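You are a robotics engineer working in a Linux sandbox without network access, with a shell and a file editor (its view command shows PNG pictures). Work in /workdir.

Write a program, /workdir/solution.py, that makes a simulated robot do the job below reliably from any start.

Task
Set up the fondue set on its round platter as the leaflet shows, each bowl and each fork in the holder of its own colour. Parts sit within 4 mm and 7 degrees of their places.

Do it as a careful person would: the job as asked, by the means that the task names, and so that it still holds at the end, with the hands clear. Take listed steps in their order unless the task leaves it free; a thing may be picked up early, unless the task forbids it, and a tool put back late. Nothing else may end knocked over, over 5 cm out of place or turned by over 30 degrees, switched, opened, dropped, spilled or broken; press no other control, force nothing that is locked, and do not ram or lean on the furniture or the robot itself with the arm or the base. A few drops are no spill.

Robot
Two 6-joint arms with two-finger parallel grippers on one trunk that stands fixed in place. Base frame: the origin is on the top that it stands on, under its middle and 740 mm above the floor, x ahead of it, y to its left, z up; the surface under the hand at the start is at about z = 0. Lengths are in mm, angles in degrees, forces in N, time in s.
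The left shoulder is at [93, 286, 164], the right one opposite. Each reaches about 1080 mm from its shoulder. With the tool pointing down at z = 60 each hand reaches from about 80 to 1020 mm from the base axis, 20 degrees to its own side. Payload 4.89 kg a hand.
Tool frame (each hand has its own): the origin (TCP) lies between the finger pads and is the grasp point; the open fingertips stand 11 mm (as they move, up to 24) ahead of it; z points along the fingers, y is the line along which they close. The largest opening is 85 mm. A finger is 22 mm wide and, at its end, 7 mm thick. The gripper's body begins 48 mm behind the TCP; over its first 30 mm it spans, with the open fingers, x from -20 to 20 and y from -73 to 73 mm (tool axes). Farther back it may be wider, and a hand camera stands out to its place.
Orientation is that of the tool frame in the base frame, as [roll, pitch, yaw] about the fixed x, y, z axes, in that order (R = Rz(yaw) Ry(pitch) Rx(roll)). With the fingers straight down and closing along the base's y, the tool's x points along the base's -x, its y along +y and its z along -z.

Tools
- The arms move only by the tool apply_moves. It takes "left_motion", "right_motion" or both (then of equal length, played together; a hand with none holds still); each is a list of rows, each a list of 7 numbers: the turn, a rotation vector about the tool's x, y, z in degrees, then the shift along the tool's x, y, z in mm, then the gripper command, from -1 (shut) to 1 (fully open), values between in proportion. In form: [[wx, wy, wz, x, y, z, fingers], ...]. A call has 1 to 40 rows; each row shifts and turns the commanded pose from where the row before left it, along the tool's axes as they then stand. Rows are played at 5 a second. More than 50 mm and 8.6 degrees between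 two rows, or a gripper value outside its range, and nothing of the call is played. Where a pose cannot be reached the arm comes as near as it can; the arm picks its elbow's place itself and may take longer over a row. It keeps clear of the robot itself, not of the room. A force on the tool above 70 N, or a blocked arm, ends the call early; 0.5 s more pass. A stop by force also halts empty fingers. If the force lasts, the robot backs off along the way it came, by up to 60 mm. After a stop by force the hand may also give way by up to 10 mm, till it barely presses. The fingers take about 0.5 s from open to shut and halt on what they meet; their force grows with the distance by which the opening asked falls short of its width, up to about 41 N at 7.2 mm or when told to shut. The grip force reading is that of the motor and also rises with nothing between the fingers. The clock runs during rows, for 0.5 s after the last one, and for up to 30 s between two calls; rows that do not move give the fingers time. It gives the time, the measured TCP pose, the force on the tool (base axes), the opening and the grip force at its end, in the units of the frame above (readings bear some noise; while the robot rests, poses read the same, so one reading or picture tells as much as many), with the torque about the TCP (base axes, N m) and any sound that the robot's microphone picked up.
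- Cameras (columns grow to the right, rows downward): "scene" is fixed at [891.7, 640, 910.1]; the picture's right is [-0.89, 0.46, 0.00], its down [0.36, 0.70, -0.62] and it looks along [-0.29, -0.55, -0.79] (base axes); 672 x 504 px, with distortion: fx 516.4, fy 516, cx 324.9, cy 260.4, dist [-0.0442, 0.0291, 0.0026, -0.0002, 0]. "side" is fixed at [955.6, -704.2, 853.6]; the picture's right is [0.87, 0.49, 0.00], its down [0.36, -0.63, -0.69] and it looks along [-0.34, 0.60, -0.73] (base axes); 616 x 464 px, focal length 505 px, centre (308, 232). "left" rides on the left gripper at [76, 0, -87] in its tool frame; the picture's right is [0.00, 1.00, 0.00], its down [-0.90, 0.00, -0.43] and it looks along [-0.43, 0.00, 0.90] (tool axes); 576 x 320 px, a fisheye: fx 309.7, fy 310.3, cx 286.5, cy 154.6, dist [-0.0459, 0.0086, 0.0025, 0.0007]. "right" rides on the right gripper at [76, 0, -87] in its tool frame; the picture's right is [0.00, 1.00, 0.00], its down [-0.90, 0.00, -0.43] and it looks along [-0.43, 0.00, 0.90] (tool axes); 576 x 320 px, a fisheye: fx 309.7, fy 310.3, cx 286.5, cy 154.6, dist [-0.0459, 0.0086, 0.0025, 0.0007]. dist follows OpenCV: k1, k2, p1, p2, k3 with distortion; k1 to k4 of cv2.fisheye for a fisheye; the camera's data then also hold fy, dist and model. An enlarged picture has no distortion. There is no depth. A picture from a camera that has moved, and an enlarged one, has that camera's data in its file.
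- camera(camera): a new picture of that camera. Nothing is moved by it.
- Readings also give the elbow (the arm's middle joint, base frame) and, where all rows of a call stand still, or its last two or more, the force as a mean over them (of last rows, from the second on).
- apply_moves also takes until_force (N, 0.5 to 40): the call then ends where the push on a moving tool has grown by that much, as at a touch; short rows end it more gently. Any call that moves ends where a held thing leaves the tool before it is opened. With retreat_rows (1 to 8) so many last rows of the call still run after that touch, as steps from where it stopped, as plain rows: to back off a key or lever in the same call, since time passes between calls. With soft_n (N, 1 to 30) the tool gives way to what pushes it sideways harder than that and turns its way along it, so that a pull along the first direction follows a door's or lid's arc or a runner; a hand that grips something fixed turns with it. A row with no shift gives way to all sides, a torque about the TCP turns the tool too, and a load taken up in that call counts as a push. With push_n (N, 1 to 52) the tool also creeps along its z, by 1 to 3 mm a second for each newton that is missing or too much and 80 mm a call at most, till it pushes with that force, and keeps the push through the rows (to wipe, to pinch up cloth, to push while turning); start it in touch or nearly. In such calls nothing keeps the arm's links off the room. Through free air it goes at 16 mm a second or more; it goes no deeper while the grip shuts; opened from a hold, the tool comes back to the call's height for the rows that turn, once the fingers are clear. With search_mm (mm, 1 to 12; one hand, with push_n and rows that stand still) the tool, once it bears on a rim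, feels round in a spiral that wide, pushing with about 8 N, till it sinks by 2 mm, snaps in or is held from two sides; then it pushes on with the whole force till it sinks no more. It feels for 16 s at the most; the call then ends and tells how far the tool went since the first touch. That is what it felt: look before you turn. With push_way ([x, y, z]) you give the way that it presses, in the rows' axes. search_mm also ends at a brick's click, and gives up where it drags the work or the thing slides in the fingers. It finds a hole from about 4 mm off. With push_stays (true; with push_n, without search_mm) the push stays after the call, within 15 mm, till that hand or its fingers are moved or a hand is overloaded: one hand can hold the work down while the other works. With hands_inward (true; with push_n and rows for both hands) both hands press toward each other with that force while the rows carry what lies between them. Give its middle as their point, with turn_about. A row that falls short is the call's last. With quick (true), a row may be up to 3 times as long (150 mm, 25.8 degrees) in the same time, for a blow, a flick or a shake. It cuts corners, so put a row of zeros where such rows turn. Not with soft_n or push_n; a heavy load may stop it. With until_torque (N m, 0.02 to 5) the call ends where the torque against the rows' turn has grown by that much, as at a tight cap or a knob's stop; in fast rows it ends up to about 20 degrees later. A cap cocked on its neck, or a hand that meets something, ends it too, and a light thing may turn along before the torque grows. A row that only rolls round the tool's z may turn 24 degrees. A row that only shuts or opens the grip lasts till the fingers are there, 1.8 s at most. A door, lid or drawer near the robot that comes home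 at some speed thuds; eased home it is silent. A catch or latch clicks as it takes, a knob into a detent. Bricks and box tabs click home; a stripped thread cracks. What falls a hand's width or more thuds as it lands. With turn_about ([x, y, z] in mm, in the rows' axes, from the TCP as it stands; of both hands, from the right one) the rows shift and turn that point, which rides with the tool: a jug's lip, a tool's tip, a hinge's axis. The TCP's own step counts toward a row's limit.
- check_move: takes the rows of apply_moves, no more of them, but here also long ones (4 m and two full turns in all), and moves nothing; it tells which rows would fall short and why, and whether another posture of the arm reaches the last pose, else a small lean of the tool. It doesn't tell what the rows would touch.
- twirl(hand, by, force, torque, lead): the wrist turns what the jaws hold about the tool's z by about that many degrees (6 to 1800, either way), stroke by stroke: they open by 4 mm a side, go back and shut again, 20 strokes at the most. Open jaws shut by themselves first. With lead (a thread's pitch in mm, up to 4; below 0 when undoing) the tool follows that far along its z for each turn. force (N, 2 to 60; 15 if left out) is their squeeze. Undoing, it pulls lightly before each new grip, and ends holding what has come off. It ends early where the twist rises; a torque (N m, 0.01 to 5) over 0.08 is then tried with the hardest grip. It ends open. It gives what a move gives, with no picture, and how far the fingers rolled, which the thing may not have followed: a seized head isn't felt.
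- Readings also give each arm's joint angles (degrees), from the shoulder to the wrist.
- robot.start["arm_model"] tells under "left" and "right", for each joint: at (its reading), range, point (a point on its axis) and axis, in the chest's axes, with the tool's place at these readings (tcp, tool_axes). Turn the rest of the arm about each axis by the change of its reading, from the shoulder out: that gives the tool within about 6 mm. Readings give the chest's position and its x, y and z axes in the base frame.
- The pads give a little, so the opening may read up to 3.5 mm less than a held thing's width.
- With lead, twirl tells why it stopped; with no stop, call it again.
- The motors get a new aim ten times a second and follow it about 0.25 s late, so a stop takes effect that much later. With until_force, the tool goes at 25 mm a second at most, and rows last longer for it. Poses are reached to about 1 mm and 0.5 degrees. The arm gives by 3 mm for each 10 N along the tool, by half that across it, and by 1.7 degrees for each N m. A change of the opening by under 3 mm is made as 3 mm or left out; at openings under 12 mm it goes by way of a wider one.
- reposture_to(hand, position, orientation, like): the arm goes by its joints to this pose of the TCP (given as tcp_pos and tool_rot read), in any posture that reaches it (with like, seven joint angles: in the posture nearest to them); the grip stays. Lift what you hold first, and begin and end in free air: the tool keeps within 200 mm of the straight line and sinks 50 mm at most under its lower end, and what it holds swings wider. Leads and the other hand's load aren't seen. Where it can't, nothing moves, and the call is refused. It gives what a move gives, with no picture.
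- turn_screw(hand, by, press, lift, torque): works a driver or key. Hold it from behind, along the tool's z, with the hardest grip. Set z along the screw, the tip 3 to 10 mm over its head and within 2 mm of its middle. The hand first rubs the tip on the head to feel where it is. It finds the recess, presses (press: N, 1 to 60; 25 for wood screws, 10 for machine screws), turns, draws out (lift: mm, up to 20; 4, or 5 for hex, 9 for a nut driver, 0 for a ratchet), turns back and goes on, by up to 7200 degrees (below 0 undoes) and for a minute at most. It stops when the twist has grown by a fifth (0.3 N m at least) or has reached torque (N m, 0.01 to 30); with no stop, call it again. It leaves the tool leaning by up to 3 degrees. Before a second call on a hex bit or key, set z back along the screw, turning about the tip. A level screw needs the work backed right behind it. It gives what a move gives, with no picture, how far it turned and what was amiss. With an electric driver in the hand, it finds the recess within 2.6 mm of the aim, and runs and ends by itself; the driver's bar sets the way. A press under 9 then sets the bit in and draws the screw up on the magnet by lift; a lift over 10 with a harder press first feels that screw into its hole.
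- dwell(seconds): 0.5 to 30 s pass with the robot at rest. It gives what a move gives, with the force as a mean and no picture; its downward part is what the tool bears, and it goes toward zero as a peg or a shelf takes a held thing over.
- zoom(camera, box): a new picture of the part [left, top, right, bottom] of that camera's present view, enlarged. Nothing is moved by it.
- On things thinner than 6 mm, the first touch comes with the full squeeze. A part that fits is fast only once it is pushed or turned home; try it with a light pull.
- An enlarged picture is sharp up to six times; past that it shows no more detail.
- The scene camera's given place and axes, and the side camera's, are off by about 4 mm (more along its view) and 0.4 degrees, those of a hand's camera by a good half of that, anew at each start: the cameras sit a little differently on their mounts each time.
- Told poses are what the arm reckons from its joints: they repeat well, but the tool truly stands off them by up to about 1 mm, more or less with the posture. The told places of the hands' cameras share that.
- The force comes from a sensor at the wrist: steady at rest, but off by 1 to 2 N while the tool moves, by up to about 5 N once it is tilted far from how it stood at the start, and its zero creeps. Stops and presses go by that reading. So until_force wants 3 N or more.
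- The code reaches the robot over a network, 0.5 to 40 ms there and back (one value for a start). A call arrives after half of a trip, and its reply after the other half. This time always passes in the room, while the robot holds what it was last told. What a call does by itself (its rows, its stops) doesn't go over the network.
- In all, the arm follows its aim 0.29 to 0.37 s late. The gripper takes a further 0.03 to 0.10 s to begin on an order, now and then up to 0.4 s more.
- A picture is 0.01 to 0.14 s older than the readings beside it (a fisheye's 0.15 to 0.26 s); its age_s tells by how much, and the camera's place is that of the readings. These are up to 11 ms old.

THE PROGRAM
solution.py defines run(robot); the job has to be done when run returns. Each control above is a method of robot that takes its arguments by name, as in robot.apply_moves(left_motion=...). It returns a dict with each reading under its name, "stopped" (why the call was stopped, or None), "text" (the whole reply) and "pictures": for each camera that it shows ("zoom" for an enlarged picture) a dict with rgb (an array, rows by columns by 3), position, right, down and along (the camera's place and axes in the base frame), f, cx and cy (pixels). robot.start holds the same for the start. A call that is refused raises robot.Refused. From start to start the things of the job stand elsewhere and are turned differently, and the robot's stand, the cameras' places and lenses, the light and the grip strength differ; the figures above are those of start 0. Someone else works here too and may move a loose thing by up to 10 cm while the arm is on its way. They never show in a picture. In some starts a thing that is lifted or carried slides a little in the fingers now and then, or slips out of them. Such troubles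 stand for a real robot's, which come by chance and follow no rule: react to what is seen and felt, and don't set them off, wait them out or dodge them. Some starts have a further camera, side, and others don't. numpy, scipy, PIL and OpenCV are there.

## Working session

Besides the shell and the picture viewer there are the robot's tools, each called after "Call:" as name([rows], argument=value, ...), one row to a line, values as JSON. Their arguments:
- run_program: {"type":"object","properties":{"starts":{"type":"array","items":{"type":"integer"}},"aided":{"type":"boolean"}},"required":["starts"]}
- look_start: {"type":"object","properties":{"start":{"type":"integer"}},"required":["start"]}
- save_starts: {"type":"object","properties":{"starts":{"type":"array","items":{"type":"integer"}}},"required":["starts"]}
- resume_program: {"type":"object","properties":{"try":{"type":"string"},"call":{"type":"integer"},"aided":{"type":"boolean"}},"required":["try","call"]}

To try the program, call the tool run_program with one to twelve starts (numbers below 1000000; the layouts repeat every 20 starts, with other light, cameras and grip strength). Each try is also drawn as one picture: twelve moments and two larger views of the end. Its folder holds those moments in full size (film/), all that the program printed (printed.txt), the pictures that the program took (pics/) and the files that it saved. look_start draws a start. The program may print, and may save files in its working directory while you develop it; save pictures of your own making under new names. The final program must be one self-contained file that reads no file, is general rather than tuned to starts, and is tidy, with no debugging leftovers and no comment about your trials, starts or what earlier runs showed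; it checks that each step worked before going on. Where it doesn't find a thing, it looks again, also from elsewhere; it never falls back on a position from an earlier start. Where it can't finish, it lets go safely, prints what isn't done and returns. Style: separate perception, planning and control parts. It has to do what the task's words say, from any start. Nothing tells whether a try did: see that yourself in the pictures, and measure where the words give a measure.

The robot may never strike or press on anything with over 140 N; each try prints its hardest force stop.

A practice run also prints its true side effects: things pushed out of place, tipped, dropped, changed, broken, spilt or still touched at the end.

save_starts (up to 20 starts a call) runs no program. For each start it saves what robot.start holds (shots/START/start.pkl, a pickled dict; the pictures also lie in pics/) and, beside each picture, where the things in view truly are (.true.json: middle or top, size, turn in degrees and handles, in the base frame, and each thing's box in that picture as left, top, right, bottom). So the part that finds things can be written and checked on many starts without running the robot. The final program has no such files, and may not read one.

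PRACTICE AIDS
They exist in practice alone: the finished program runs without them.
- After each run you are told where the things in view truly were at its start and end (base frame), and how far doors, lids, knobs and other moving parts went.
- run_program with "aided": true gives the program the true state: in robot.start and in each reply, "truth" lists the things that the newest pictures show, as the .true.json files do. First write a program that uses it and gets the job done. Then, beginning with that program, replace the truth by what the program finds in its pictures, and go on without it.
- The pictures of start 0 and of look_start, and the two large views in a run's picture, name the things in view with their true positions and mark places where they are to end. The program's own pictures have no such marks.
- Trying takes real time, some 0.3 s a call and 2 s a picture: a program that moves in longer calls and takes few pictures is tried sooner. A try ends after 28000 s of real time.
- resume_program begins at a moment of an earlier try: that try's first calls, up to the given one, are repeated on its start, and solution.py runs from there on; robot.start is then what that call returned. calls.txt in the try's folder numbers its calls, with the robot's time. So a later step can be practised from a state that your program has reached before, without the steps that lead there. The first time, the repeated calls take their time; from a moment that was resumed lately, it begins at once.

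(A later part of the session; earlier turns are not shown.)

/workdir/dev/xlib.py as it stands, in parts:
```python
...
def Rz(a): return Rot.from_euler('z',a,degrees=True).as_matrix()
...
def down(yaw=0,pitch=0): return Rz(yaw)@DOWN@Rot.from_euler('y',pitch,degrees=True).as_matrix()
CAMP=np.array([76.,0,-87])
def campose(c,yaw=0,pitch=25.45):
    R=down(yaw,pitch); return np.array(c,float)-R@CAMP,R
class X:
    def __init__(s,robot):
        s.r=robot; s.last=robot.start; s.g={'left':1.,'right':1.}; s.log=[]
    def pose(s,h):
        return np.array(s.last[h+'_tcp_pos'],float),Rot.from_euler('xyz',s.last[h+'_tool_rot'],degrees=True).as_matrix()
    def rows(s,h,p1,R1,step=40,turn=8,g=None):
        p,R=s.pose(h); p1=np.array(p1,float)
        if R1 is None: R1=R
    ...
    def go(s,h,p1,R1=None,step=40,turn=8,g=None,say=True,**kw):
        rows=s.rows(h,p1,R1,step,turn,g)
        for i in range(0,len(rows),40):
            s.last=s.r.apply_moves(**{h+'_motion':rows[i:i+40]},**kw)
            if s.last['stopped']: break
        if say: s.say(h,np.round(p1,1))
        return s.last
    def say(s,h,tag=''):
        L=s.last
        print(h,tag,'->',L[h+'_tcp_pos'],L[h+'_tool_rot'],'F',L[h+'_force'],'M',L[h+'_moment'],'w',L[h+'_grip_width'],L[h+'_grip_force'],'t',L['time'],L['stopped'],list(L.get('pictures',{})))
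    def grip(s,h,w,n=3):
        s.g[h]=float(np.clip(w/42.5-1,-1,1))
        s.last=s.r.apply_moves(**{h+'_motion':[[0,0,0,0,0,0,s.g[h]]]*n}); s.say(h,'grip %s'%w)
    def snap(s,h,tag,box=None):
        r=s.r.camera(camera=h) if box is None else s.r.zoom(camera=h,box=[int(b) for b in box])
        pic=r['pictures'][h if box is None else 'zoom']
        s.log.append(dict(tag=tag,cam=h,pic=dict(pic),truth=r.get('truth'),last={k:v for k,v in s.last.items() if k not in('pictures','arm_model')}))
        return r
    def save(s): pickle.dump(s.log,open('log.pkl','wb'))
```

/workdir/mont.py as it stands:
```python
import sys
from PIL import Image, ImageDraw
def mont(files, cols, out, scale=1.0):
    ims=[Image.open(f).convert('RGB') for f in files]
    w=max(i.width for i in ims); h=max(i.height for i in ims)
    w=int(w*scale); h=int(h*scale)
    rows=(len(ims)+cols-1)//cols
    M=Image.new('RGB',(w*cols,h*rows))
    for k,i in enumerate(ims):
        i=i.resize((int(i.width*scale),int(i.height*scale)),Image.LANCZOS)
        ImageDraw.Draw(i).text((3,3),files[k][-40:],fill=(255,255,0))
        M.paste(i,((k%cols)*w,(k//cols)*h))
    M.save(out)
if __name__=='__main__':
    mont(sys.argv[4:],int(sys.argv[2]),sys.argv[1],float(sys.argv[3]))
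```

```bash
cd /workdir; ls runs/003_start0/ runs/003_start0/pics | grep -v json | tr '\n' ' '; python3 - <<'EOF'
import pickle
L=pickle.load(open('runs/003_start0/log.pkl','rb'))
for l in L: print(l['tag'],l['pic']['rgb'].shape,{k:v for k,v in l['pic'].items() if k!='rgb'} if l['tag'] in('platz','plat') else '')
EOF
P=runs/003_start0/pics; python3 mont.py v/a.png 2 1.4 $P/001_zoom.png $P/002_zoom.png; python3 mont.py v/b.png 3 1.15 $(ls $P/*.png | tail -n +7)
```

```text
runs/003_start0/: calls.txt film film.png log.pkl pics printed.txt solution.py  runs/003_start0/pics: 000_left.png 000_right.png 000_scene.png 000_side.png 001_zoom.png 002_zoom.png 005_right.png 006_zoom.png 007_zoom.png 011_zoom.png 015_zoom.png 017_right.png 018_zoom.png 021_left.png 022_zoom.png top (464, 616, 3) 
fin (464, 616, 3) 
plat (320, 576, 3) {'position': array([537.8,   4.8, 421.2]), 'right': array([-1.0e-04,  1.0e+00,  1.4e-03]), 'down': array([1.0e+00, 1.0e-04, 2.2e-03]), 'along': array([ 0.0022,  0.0014, -1.    ]), 'f': 309.7, 'cx': 286.5, 'cy': 154.6, 'fy': 310.3, 'dist': array([-0.0459,  0.0086,  0.0025,  0.0007]), 'model': 'fisheye', 'age_s': 0.22}
platz (576, 576, 3) {'position': array([537.8,   4.8, 421.2]), 'right': array([-0.    ,  1.    ,  0.0016]), 'down': array([1.    , 0.    , 0.0019]), 'along': array([ 0.0019,  0.0016, -1.    ]), 'f': 435.5, 'cx': 288.9, 'cy': 275.6, 'age_s': 0.24}
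platz2 (576, 576, 3) 
platz (576, 576, 3) {'position': array([539.1,   6.1, 420.3]), 'right': array([-1.    ,  0.0028,  0.0043]), 'down': array([ 0.0028,  1.    , -0.0062]), 'along': array([-0.0043, -0.0061, -1.    ]), 'f': 435.5, 'cx': 288.9, 'cy': 275.6, 'age_s': 0.222}
platz (576, 576, 3) {'position': array([537.7,   5. , 420.9]), 'right': array([ 1.0e+00, -2.0e-04,  1.3e-03]), 'down': array([-2.e-04, -1.e+00, -6.e-04]), 'along': array([ 1.3e-03,  6.0e-04, -1.0e+00]), 'f': 435.5, 'cx': 288.9, 'cy': 275.6, 'age_s': 0.209}
mat (320, 576, 3) 
matz (576, 576, 3) 
mat (320, 576, 3) 
matz (576, 576, 3) 
```

View /workdir/v/a.png

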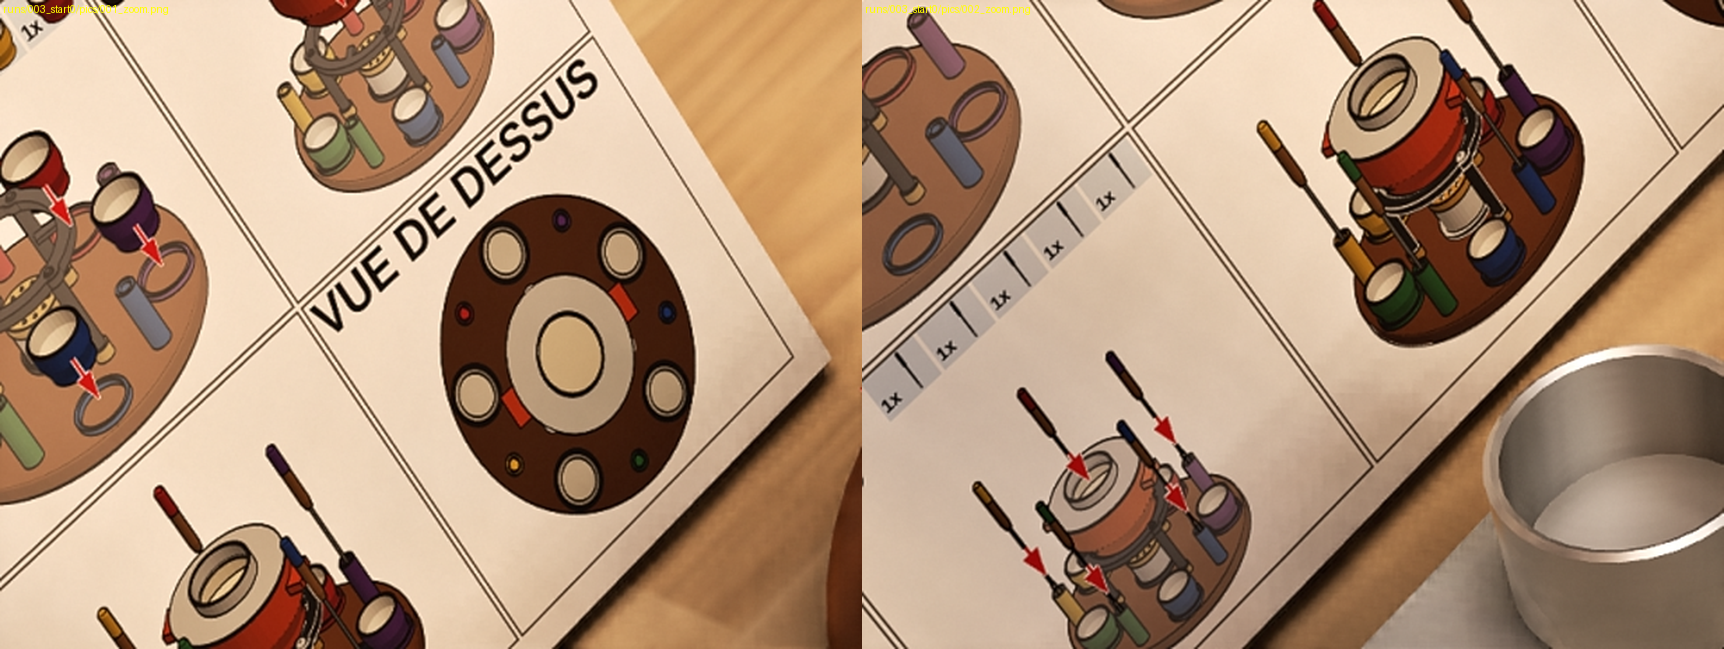

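View /workdir/v/b.png

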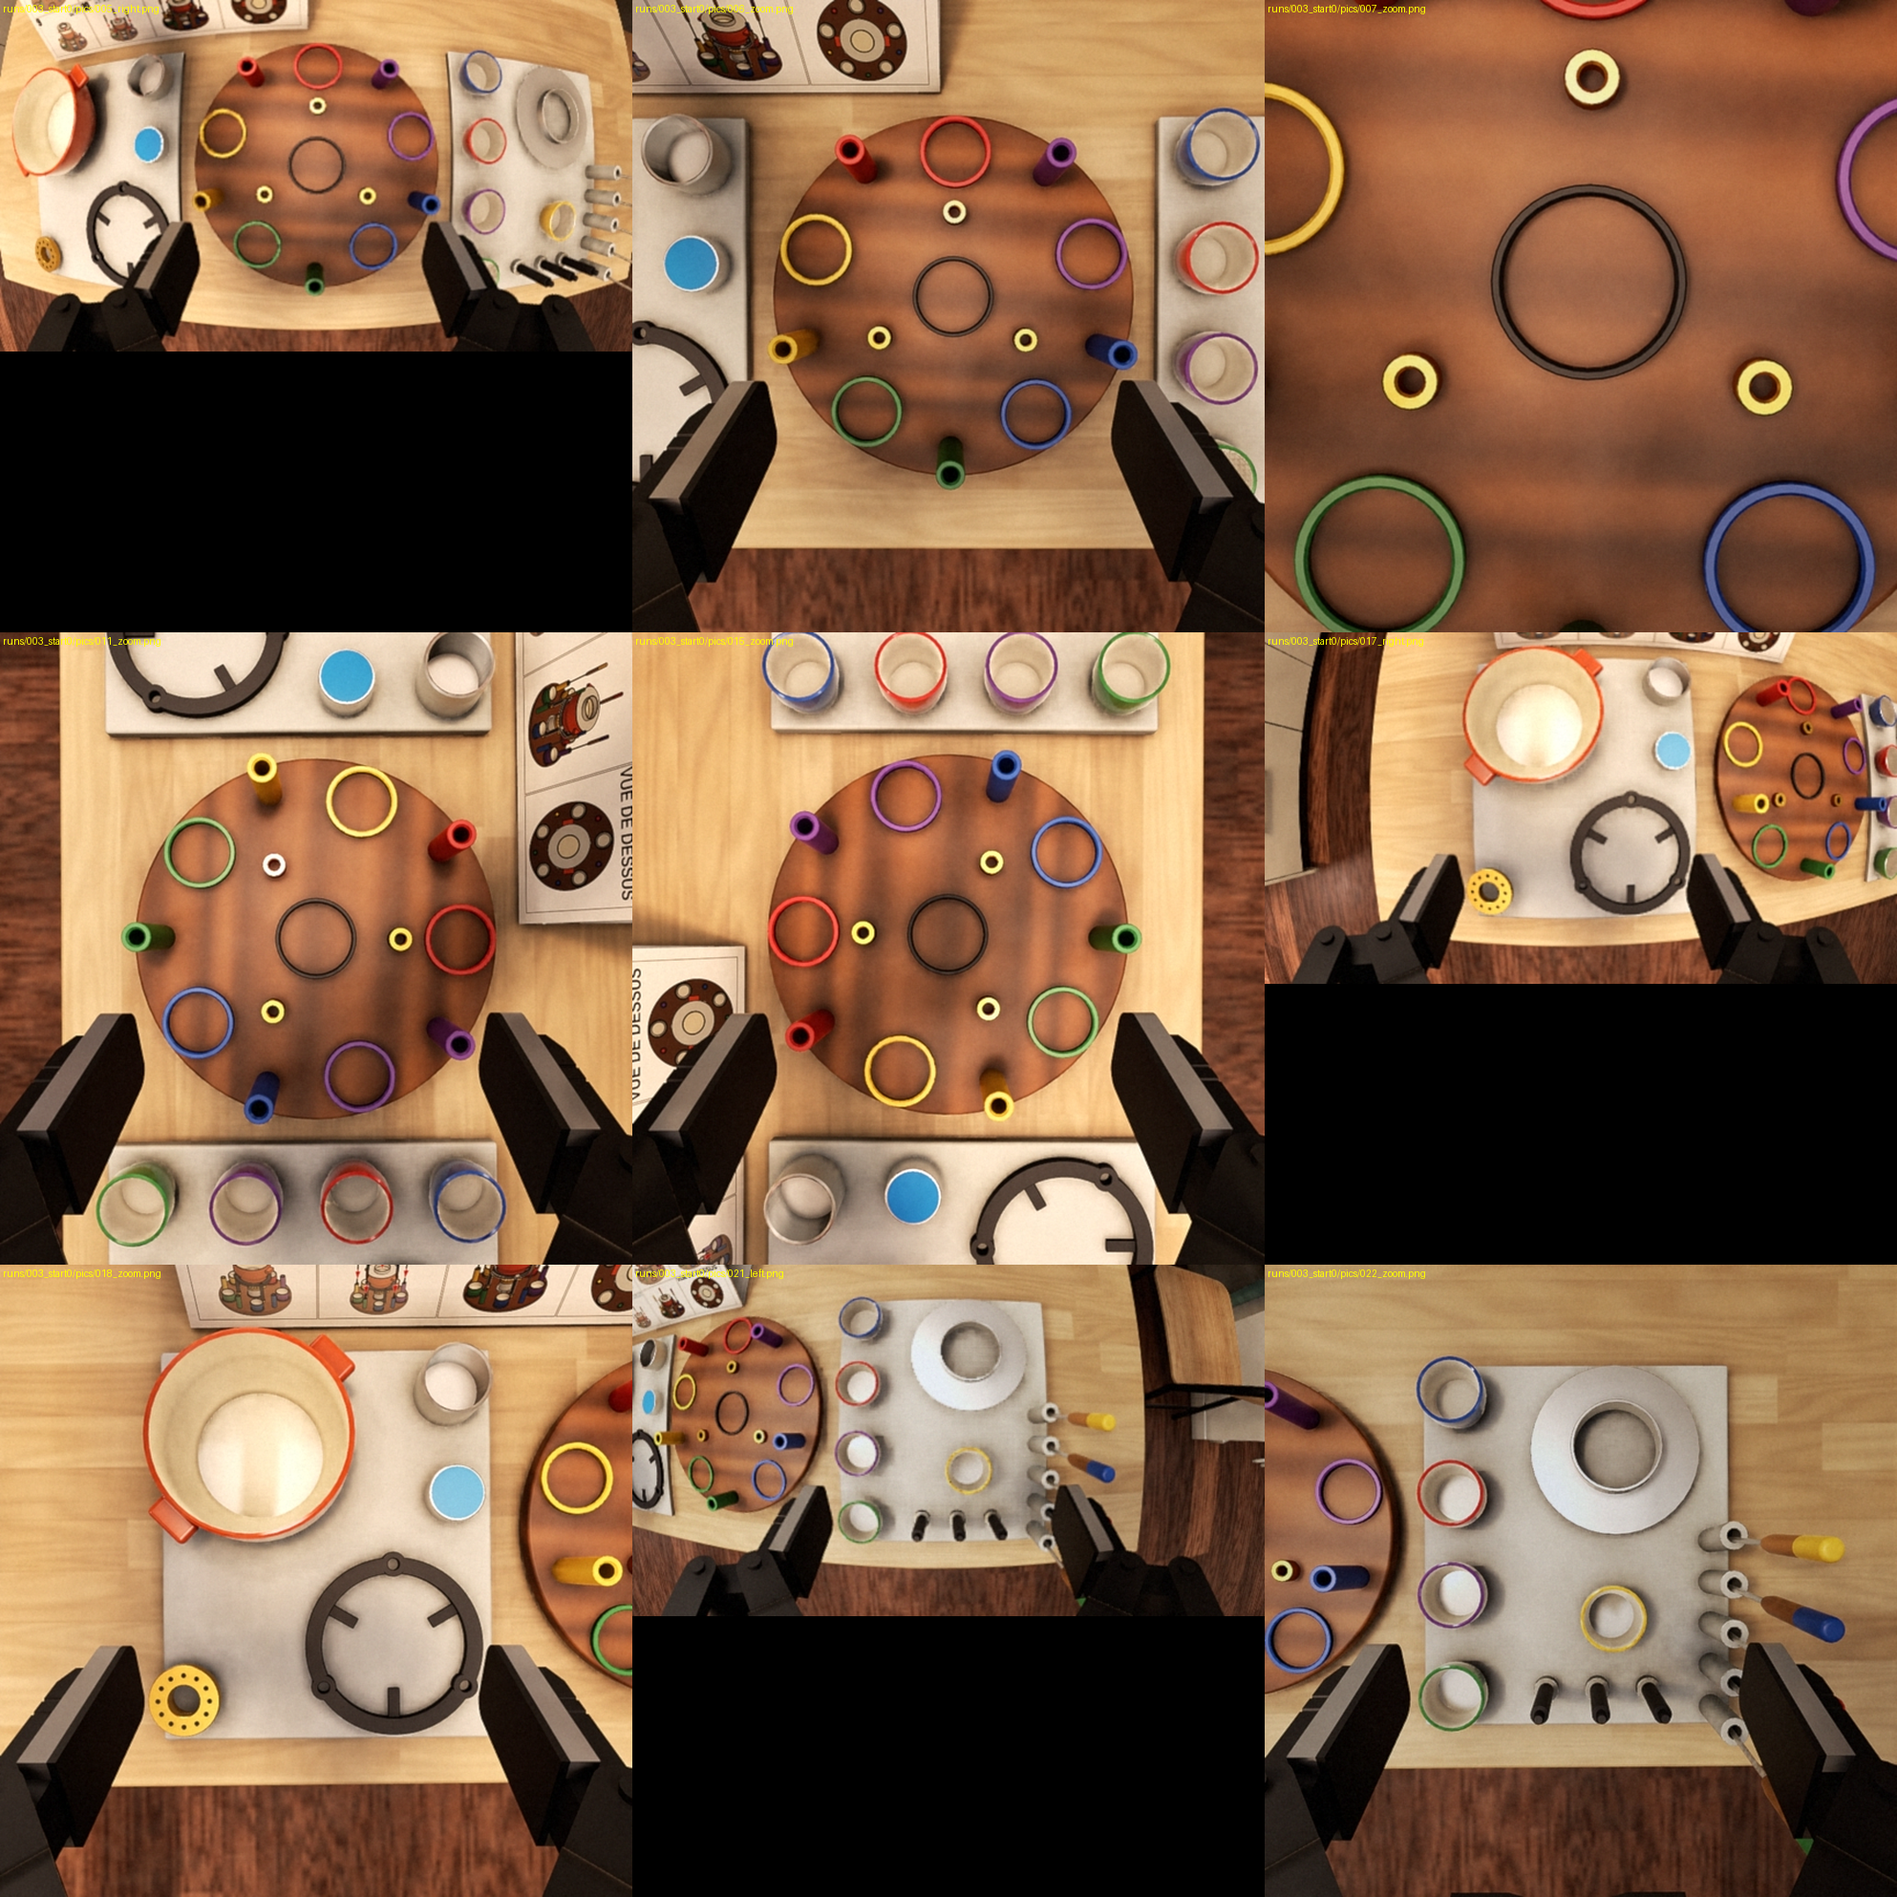

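```bash
cd /workdir; cat >> dev/xlib.py <<'EOF'
def _zoomat(s,cam,tag,P,half,camdata=None):
    if cam in('left','right'):
        p,R=s.pose(cam); c=p+R@CAMP
        a=R@np.array([-.4297,0,.903]); r=R@np.array([0,1.,0]); d=np.cross(a,r)
        v=np.array(P,float)-c; X_,Y_,Z_=v@r,v@d,v@a
        th=np.arctan2(np.hypot(X_,Y_),Z_); k=310*th*(1-.046*th*th)/max(1e-6,np.hypot(X_,Y_))
        u,w=286.5+k*X_,154.6+k*Y_; hp=half*310/np.linalg.norm(v); W,H=576,320
    else:
        q=s.r.start['pictures'][cam]; v=np.array(P,float)-q['position']; Z_=v@q['along']
        u,w=q['cx']+q['f']*(v@q['right'])/Z_,q['cy']+q['f']*(v@q['down'])/Z_; hp=half*q['f']/Z_; H,W=q['rgb'].shape[:2]
    return s.snap(cam,tag,[max(0,u-hp),max(0,w-hp),min(W,u+hp),min(H,w+hp)])
X.zoomat=_zoomat
def _still(s,h,n=3):
    s.last=s.r.apply_moves(**{h+'_motion':[[0,0,0,0,0,0,s.g[h]]]*n})
X.still=_still
def _look(s,h,P,dist,yaw,elev):
    a=Rz(yaw)@np.array([np.cos(np.radians(elev)),0,-np.sin(np.radians(elev))])
    s.go(h,*campose(np.array(P,float)-a*dist,yaw,25.45-(90-elev)),say=False); s.still(h)
X.look=_look
EOF
cat > dev/e2.py <<'EOF'
def run(robot):
    x=X(robot)
    x.go('left',[560,400,380],down())
    h='right'
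    x.go(h,[537,-60,300],down())
    for i in range(3): x.still(h,2); x.say(h,'still')
    for i in range(4):
        x.last=robot.apply_moves(right_motion=[[0,0,0,.3,0,0,1]]); x.say(h,'x+.3')
    for i in range(3):
        x.last=robot.apply_moves(right_motion=[[0,0,0,0,0,0.3,1]]); x.say(h,'z+.3')
    x.last=robot.apply_moves(right_motion=[[0,0,8,40,0,0,1]]); x.say(h,'turn+shift')
    x.still(h,2); x.say(h,'still')
    x.look(h,[345,-75,55],300,0,45); x.zoomat(h,'leaf',[345,-80,55],70)
    x.snap(h,'leaf')
    x.go(h,[560,-100,300],down())
    # close views of the platter features
    for tag,P,half in(('socket',[571,-54,30],25),('tube',[575,-113,60],45),('ring',[537,6,25],45),('cup',[423,-208,30],45),('tin',[510,-205,25],40),('trivet',[633,-255,20],90),('crown',[677,-428,20],40),('pan',[475,-365,50],110)):
        yaw={'cup':-90,'pan':-45-45,'tin':-60}.get(tag,0)
        x.go(h,[x.pose(h)[0][0],x.pose(h)[0][1],300],None,say=False)
        x.look(h,P,300,0,90); x.zoomat(h,tag+'_top',P,half)
        x.look(h,P,330,yaw,50); x.zoomat(h,tag+'_obl',P,half)
    x.save()
EOF
cat dev/xlib.py dev/e2.py > solution.py
```

```text
(no output)
```

```bash
cd /workdir; python3 - <<'EOF'
s=open('dev/e2.py').read()
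s=s.replace("x.look(h,[345,-75,55],300,0,45); x.zoomat","x.go(h,[560,-100,300],down(90)); x.look(h,[345,-75,55],300,170,55); x.zoomat").replace("x.go(h,[560,-100,300],down())","x.go(h,[560,-100,300],down(90))")
open('dev/e2.py','w').write(s)
EOF
cat dev/xlib.py dev/e2.py > solution.py
```

```text
(no output)
```

Call:
run_program(starts=[0])

```text
start 0: the program ran to its end; ended at 90 s after 76 calls; force stops 0; side effects: none; picture: runs/004_start0/film.png
truly, at the start (base frame, mm): fondue platter middle [537.0, 6.0, 41.0], turned 89.0 degrees; burner cup middle [423.0, -208.0, 29.0], turned 90.0 degrees; fuel gel tin middle [510.0, -205.0, 23.0], turned 90.0 degrees; burner crown middle [677.0, -428.0, 20.0], turned 150.0 degrees; trivet leg middle [680.0, 292.0, 59.0], turned 90.0 degrees; trivet leg middle [680.0, 338.0, 59.0], turned 90.0 degrees; trivet leg middle [680.0, 384.0, 59.0], turned 90.0 degrees; trivet ring middle [633.0, -255.0, 17.0], turned 90.0 degrees; fondue pan middle [475.0, -365.0, 48.0], turned 135.0 degrees; splash guard middle [465.0, 355.0, 25.0], turned 90.0 degrees; sauce bowl middle [507.0, 214.0, 30.0], turned 90.0 degrees; fondue fork middle [629.0, 442.0, 119.0], turned 90.0 degrees; sauce bowl middle [614.0, 351.0, 30.0], turned -41.0 degrees; fondue fork middle [553.0, 442.0, 119.0], turned 90.0 degrees; sauce bowl middle [680.0, 214.0, 30.0], turned 90.0 degrees; fondue fork middle [705.0, 442.0, 119.0], turned 90.0 degrees
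truly, at the end (base frame, mm): fondue platter middle [537.0, 6.0, 41.0], turned 89.0 degrees; burner cup middle [423.0, -208.0, 29.0], turned 90.0 degrees; fuel gel tin middle [510.0, -205.0, 23.0], turned 90.0 degrees; burner crown middle [677.0, -428.0, 20.0], turned 150.0 degrees; trivet leg middle [680.0, 292.0, 59.0], turned 90.0 degrees; trivet leg middle [680.0, 338.0, 59.0], turned 90.0 degrees; trivet leg middle [680.0, 384.0, 59.0], turned 90.0 degrees; trivet ring middle [633.0, -255.0, 17.0], turned 90.0 degrees; fondue pan middle [475.0, -365.0, 48.0], turned 135.0 degrees; splash guard middle [465.0, 355.0, 25.0], turned 90.0 degrees; sauce bowl middle [507.0, 214.0, 30.0], turned 90.0 degrees; fondue fork middle [629.0, 442.0, 119.0], turned 90.0 degrees; sauce bowl middle [614.0, 351.0, 30.0], turned -41.0 degrees; fondue fork middle [553.0, 442.0, 119.0], turned 90.0 degrees; sauce bowl middle [680.0, 214.0, 30.0], turned 90.0 degrees; fondue fork middle [705.0, 442.0, 119.0], turned 90.0 degrees
left [560 400 380] -> [559.8, 399.8, 379.8] [-180.0, 0.0, 180.0] F [-0.5, -0.1, -0.3] M [0.0, -0.07, 0.0] w 85.1 0.1 t 1.3 None []
right [537 -60 300] -> [537.3, -60.0, 299.8] [-179.9, 0.0, -180.0] F [0.1, 0.1, 0.0] M [-0.02, 0.01, 0.01] w 85.1 0.0 t 2.4 None []
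right still -> [537.0, -59.8, 300.1] [179.9, 0.0, -180.0] F [-0.5, -0.3, 0.1] M [0.04, -0.07, 0.01] w 85.1 0.1 t 3.5 None []
right still -> [537.0, -59.8, 300.0] [179.9, 0.0, -180.0] F [-0.6, 0.0, -0.1] M [0.0, -0.09, 0.01] w 85.1 0.1 t 4.5 None []
right still -> [537.0, -59.8, 300.0] [179.9, 0.0, -180.0] F [-0.8, -0.2, 0.0] M [0.03, -0.12, 0.0] w 85.1 0.0 t 5.6 None []
right x+.3 -> [537.0, -59.8, 300.0] [179.9, 0.0, -180.0] F [-0.4, -0.1, 0.2] M [0.02, -0.07, -0.01] w 85.1 0.1 t 6.5 None []
right x+.3 -> [537.0, -59.8, 300.0] [179.9, 0.0, -180.0] F [-0.3, 0.1, 0.0] M [0.0, -0.05, 0.0] w 85.1 0.1 t 7.3 None []
right x+.3 -> [536.0, -59.4, 300.0] [179.9, 0.0, -180.0] F [-0.3, -0.1, -0.3] M [0.01, -0.04, -0.01] w 85.1 0.0 t 8.2 None []
right x+.3 -> [535.7, -59.9, 300.3] [179.9, 0.0, -180.0] F [0.3, -0.5, 0.0] M [0.05, 0.05, -0.01] w 85.1 0.2 t 9.1 None []
right z+.3 -> [535.7, -59.8, 300.1] [179.9, 0.0, -180.0] F [-0.2, -0.1, -0.2] M [0.0, -0.03, 0.0] w 85.1 0.0 t 10.0 None []
right z+.3 -> [535.7, -59.8, 300.2] [179.9, 0.0, -180.0] F [-0.1, -0.3, -0.1] M [0.03, -0.02, 0.0] w 85.1 0.0 t 10.8 None []
right z+.3 -> [535.7, -60.0, 299.1] [179.9, 0.0, -180.0] F [-0.3, -0.3, -0.2] M [0.06, -0.04, 0.0] w 85.1 0.1 t 11.7 None []
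right turn+shift -> [496.0, -59.9, 299.0] [179.9, 0.1, 172.0] F [-0.1, -0.3, 0.1] M [0.04, -0.01, 0.01] w 85.1 0.0 t 12.6 None []
right still -> [496.0, -59.8, 298.8] [179.9, 0.0, 172.0] F [0.4, -0.2, -0.1] M [0.02, 0.07, 0.0] w 85.1 0.1 t 13.7 None []
right [ 560 -100  300] -> [559.4, -100.2, 300.1] [179.8, 0.0, -89.8] F [-0.7, -0.3, 0.1] M [0.03, -0.11, -0.01] w 85.1 0.0 t 16.9 None []
right [ 560 -100  300] -> [559.9, -99.7, 299.5] [179.6, 0.0, -90.0] F [-0.8, -0.3, -0.2] M [0.01, -0.11, -0.01] w 85.1 0.3 t 24.0 None []
```

```bash
cd /workdir; P=runs/004_start0/pics; F=($(ls $P/*.png | tail -n +5)); echo ${#F[@]}; python3 mont.py v/a.png 3 1 ${F[@]:0:1} ${F[@]:2:8}; python3 mont.py v/b.png 4 0.85 ${F[@]:10:8}
```

```text
18
```

View /workdir/v/a.png

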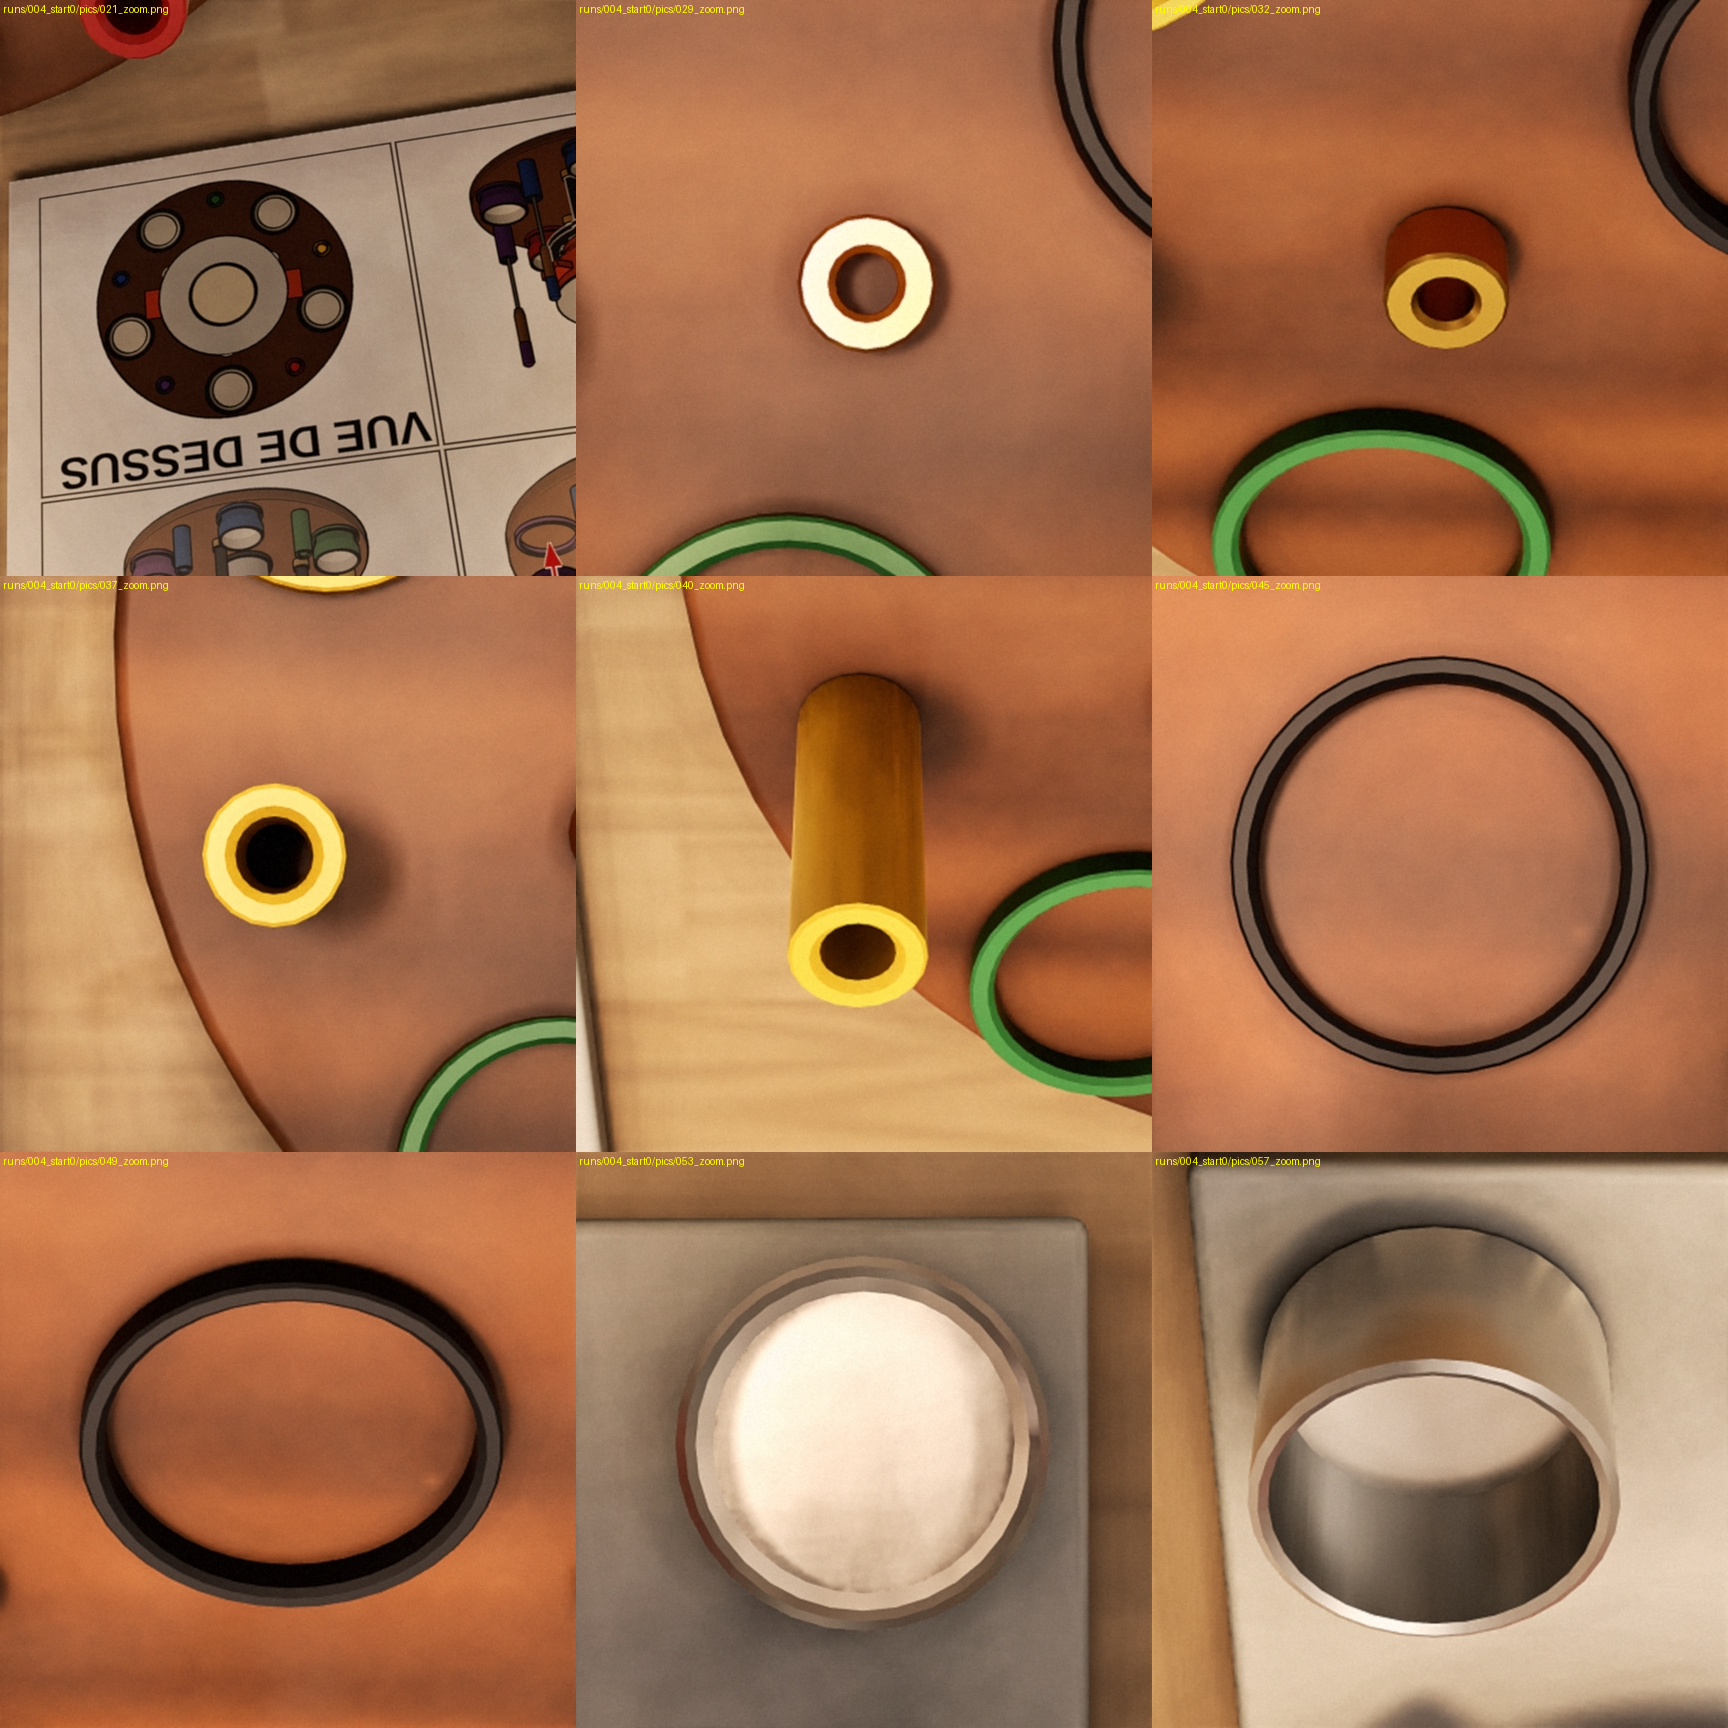

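View /workdir/v/b.png

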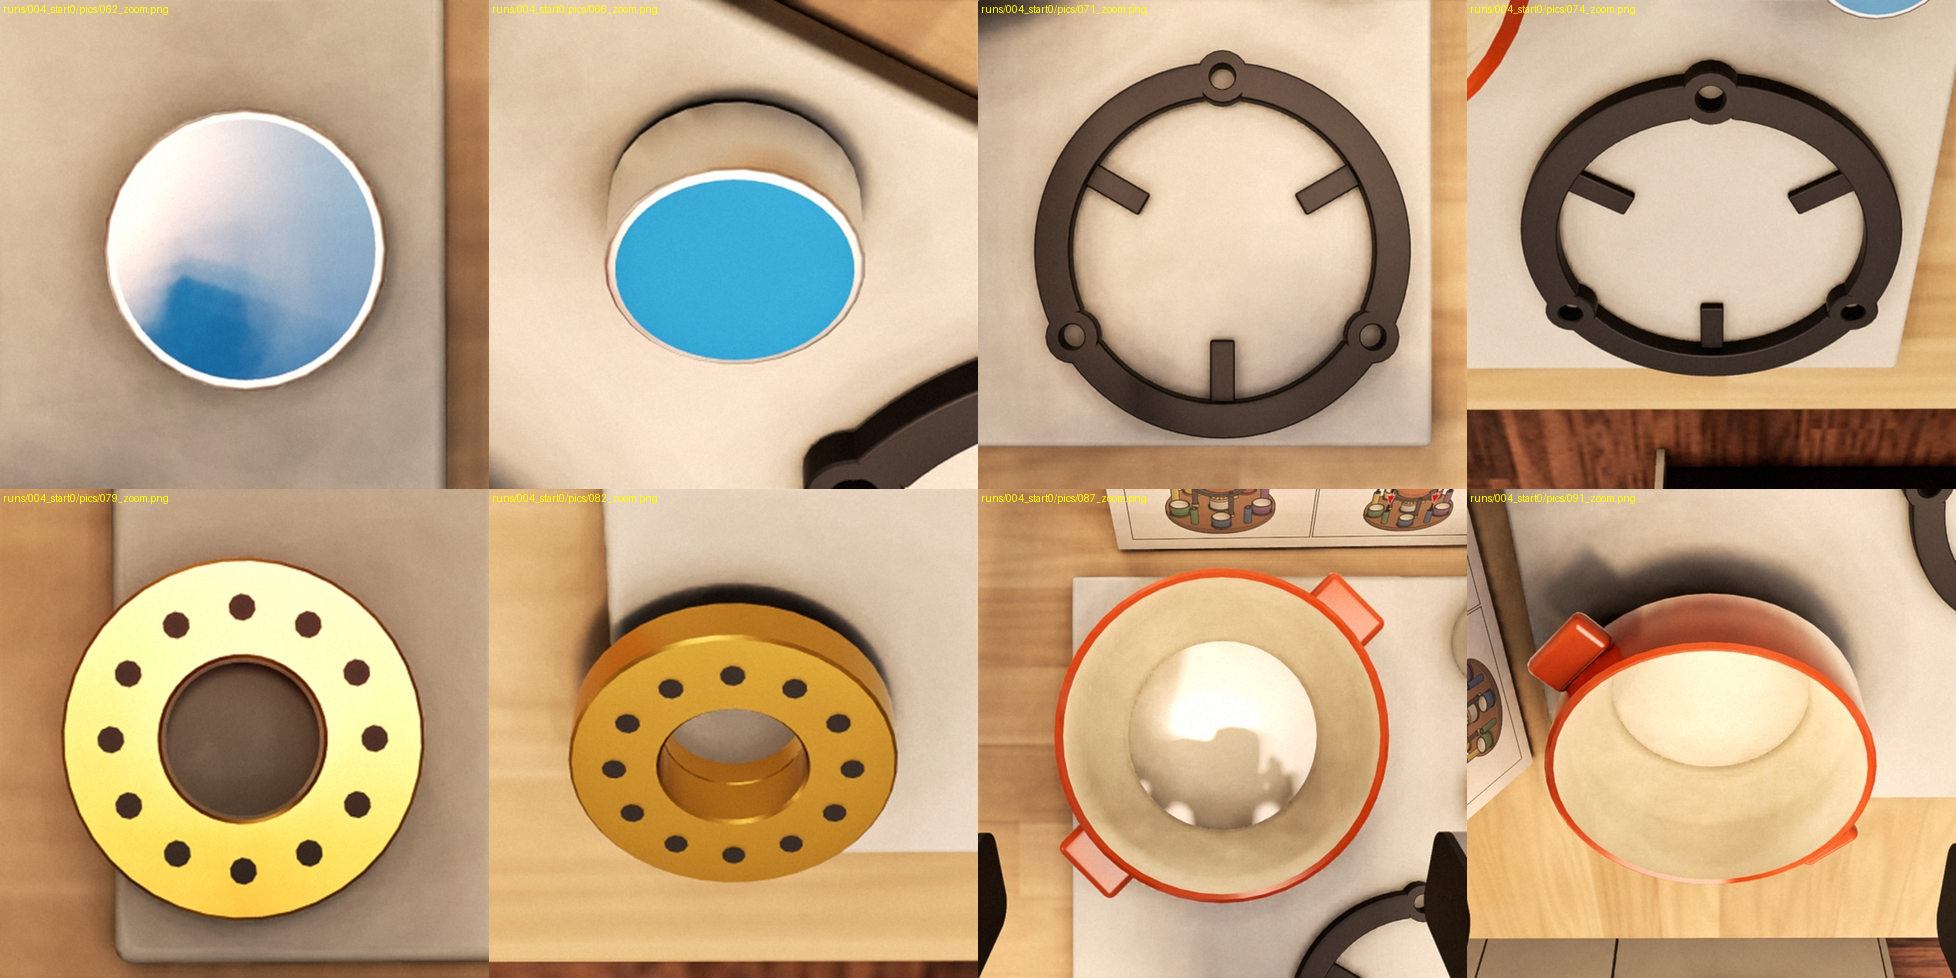

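```bash
cd /workdir; python3 - <<'EOF'
s=open('dev/xlib.py').read()
s=s.replace("""s.log=[]
    def pose(s,h):
""","""s.log=[]
        s.cmd={h:s.meas(h) for h in('left','right')}
    def pose(s,h): return s.cmd[h]
    def meas(s,h):
""")
s=s.replace("""            if s.last['stopped']: break
""","""            if s.last['stopped']: break
        s.cmd[h]=s.meas(h) if s.last['stopped'] else (np.array(p1,float),s.cmd[h][1] if R1 is None else R1)
""")
open('dev/xlib.py','w').write(s)
EOF
cat > dev/e3.py <<'EOF'
def weigh(x,h,tag):
    r=x.r.dwell(seconds=1.5); print('   weigh',tag,r[h+'_force'],r[h+'_moment'],r[h+'_grip_width'],r[h+'_grip_force'])
def show(x,h,o,tag,P,yaw,w0,w1,views,lift=260,hold=None):
    P=np.array(P,float); R=down(yaw); x.grip(h,w0)
    x.go(h,[P[0],P[1],max(lift,300)],R,say=False); x.go(h,P+[0,0,30],say=False); weigh(x,h,'empty'); x.go(h,P,step=10,say=False)
    x.grip(h,w1,4); x.go(h,P+[0,0,30],step=10,say=False); weigh(x,h,tag)
    x.go(h,[P[0],P[1],lift],say=False); H=np.array([560,60 if h=='left' else -60,lift],float)
    x.go(h,H,say=False); x.still(h)
    x.snap(h,tag+'_own')
    for dz,half in views: x.zoomat(o,tag+'_%d'%dz,H+[0,0,dz],half)
    x.go(h,[P[0],P[1],lift],say=False); x.go(h,P+[0,0,20],say=False); x.go(h,P+[0,0,.5],step=4); x.grip(h,w0); x.go(h,[P[0],P[1],max(lift,300)],say=False)
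def run(robot):
    x=X(robot)
    x.go('left',[560,400,380],down())
    x.look('left',[680,338,60],300,0,55); x.zoomat('left','legs',[680,338,60],70)
    x.look('left',[680,292,60],300,0,90); x.zoomat('left','legtop',[680,292,60],30)
    x.go('left',[560,300,380],down(90))
    x.look('left',[629,442,130],380,90,60); x.zoomat('left','forks',[629,442,130],120)
    x.go('left',[560,300,380],down(0))
    x.look('left',[629,442,130],400,0,90); x.zoomat('left','forkstop',[629,442,130],120)
    x.go('left',[560,300,380],down(0))
    x.go('right',[560,-250,330],down(90)); x.look('right',[560,60,215],330,90,3)
    show(x,'left','right','leg',[680,292,85],90,35,0,[(-30,55),(-65,18),(10,25)])
    show(x,'left','right','bowl',[507,214,40],90,75,50,[(-10,45),(20,90)])
    show(x,'left','right','guard',[465,355,46],0,85,60,[(-20,90),(-20,45)])
    x.go('right',[560,-250,330],down(90)); x.go('right',[560,-300,330],down(0))
    x.go('left',[560,250,330],down(-90)); x.look('left',[560,-60,235],330,-90,3)
    show(x,'right','left','crown',[677,-428,36],0,80,50,[(-15,40),(20,90)])
    show(x,'right','left','pan',[475+70,-365,72],90,30,0,[(-20,140)])
    x.save()
EOF
cat dev/xlib.py dev/e3.py > solution.py
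```

```text
(no output)
```

Call:
run_program(starts=[0], aided=true)

```text
start 0: the program ran to its end; ended at 182 s after 119 calls; force stops 0; side effects: none; picture: runs/005_start0/film.png
truly, at the start (base frame, mm): fondue platter middle [537.0, 6.0, 41.0], turned 89.0 degrees; burner cup middle [423.0, -208.0, 29.0], turned 90.0 degrees; fuel gel tin middle [510.0, -205.0, 23.0], turned 90.0 degrees; burner crown middle [677.0, -428.0, 20.0], turned 150.0 degrees; trivet leg middle [680.0, 292.0, 59.0], turned 90.0 degrees; trivet leg middle [680.0, 338.0, 59.0], turned 90.0 degrees; trivet leg middle [680.0, 384.0, 59.0], turned 90.0 degrees; trivet ring middle [633.0, -255.0, 17.0], turned 90.0 degrees; fondue pan middle [475.0, -365.0, 48.0], turned 135.0 degrees; splash guard middle [465.0, 355.0, 25.0], turned 90.0 degrees; sauce bowl middle [507.0, 214.0, 30.0], turned 90.0 degrees; fondue fork middle [629.0, 442.0, 119.0], turned 90.0 degrees; sauce bowl middle [614.0, 351.0, 30.0], turned -41.0 degrees; fondue fork middle [553.0, 442.0, 119.0], turned 90.0 degrees; sauce bowl middle [680.0, 214.0, 30.0], turned 90.0 degrees; fondue fork middle [705.0, 442.0, 119.0], turned 90.0 degrees
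truly, at the end (base frame, mm): fondue platter middle [537.0, 6.0, 41.0], turned 89.0 degrees; burner cup middle [423.0, -208.0, 29.0], turned 90.0 degrees; fuel gel tin middle [510.0, -205.0, 23.0], turned 90.0 degrees; burner crown middle [677.0, -429.0, 20.0], turned 144.0 degrees; trivet leg middle [680.0, 292.0, 59.0], turned 90.0 degrees; trivet leg middle [680.0, 338.0, 59.0], turned 90.0 degrees; trivet leg middle [680.0, 384.0, 59.0], turned 90.0 degrees; trivet ring middle [633.0, -255.0, 17.0], turned 90.0 degrees; fondue pan middle [474.0, -370.0, 48.0], turned 139.0 degrees; splash guard middle [461.0, 375.0, 25.0], turned 80.0 degrees; sauce bowl middle [507.0, 214.0, 30.0], turned 90.0 degrees; fondue fork middle [629.0, 442.0, 119.0], turned 90.0 degrees; sauce bowl middle [614.0, 351.0, 30.0], turned -41.0 degrees; fondue fork middle [553.0, 442.0, 119.0], turned 90.0 degrees; sauce bowl middle [680.0, 214.0, 30.0], turned 90.0 degrees; fondue fork middle [705.0, 442.0, 119.0], turned 90.0 degrees
 78.5 None []
left grip 75 -> [507.0, 213.7, 45.9] [179.9, -0.3, -89.7] F [-0.5, -0.4, 0.3] M [0.03, -0.06, 0.01] w 75.5 0.0 t 80.3 None []
left grip 85 -> [506.7, 213.8, 300.4] [179.9, -0.3, -89.7] F [-0.2, -0.3, 0.1] M [0.04, -0.01, -0.01] w 85.1 0.1 t 83.9 None []
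   weigh empty [-0.3, 0.2, 0.6] [-0.04, -0.03, 0.0] 85.1 0.1
left grip 60 -> [465.1, 354.6, 46.5] [179.9, -0.2, -179.9] F [-0.4, 0.1, 0.4] M [0.04, -0.08, 0.0] w 79.9 41.1 t 93.8 None []
   weigh guard [-0.3, 0.2, -1.2] [-0.04, -0.04, -0.01] 79.9 41.1
left [465.  355.   46.5] -> [465.3, 354.0, 49.4] [-179.4, -0.2, -179.8] F [0.0, -2.4, 7.1] M [-0.16, 0.07, 0.04] w 62.5 2.8 t 108.0 None []
left grip 85 -> [464.9, 354.2, 48.9] [-179.4, -0.3, -179.8] F [-0.8, -0.2, 0.1] M [0.02, -0.11, 0.01] w 84.7 0.1 t 110.4 None []
right [ 560 -250  330] -> [559.5, -250.3, 330.1] [-179.8, 0.0, -90.2] F [0.0, 0.5, -0.2] M [-0.09, 0.01, 0.0] w 85.1 0.2 t 114.7 None []
right [ 560 -300  330] -> [559.8, -299.9, 330.2] [179.9, 0.2, 179.9] F [-0.3, 0.2, 0.0] M [-0.05, -0.04, 0.01] w 85.1 0.0 t 117.8 None []
left [560 250 330] -> [559.5, 249.4, 329.6] [-179.9, -0.3, 90.1] F [-0.5, 0.0, 0.4] M [-0.02, -0.06, 0.0] w 84.7 0.1 t 120.9 None []
right grip 80 -> [559.8, -300.0, 330.1] [179.9, 0.2, 180.0] F [-0.2, 0.1, 0.3] M [-0.03, -0.02, 0.01] w 79.9 0.2 t 125.9 None []
   weigh empty [-0.2, 0.1, 0.9] [-0.02, -0.04, 0.01] 79.9 0.1
right grip 50 -> [676.5, -428.4, 36.2] [179.9, 0.2, 180.0] F [-0.6, -0.2, 0.5] M [0.01, -0.09, 0.01] w 55.1 24.3 t 134.6 None []
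   weigh crown [-0.7, -0.3, -0.6] [0.05, -0.11, 0.0] 55.1 23.9
right [ 677.  -428.    36.5] -> [676.7, -428.1, 36.9] [179.9, 0.2, 180.0] F [-0.4, -0.4, 0.0] M [0.06, -0.06, 0.02] w 55.1 24.5 t 149.8 None []
right grip 80 -> [676.7, -428.1, 36.9] [179.9, 0.2, 180.0] F [-0.7, -0.5, 0.5] M [0.08, -0.1, 0.01] w 80.7 0.1 t 151.2 None []
right grip 30 -> [676.5, -428.2, 299.9] [179.9, 0.2, 180.0] F [-0.4, 0.0, -0.7] M [0.0, -0.06, 0.01] w 30.3 0.1 t 155.0 None []
   weigh empty [-0.4, 0.0, 1.0] [0.02, -0.05, 0.02] 30.3 0.0
right grip 0 -> [544.2, -365.0, 71.7] [-179.8, 0.0, -90.5] F [-0.3, 2.0, 0.4] M [0.03, 0.02, -0.06] w 4.8 39.1 t 164.9 None []
   weigh pan [-0.8, -0.6, -6.0] [0.11, -0.49, 0.01] 4.8 38.8
right [ 545.  -365.    72.5] -> [544.6, -365.4, 72.5] [179.9, -0.1, -90.3] F [-0.4, -0.1, -3.7] M [0.03, -0.34, 0.04] w 4.8 39.1 t 178.8 None []
right grip 30 -> [544.6, -365.4, 71.8] [179.9, -0.1, -90.3] F [-0.8, 0.0, 1.0] M [0.0, -0.11, 0.03] w 30.0 0.1 t 180.3 None []
```

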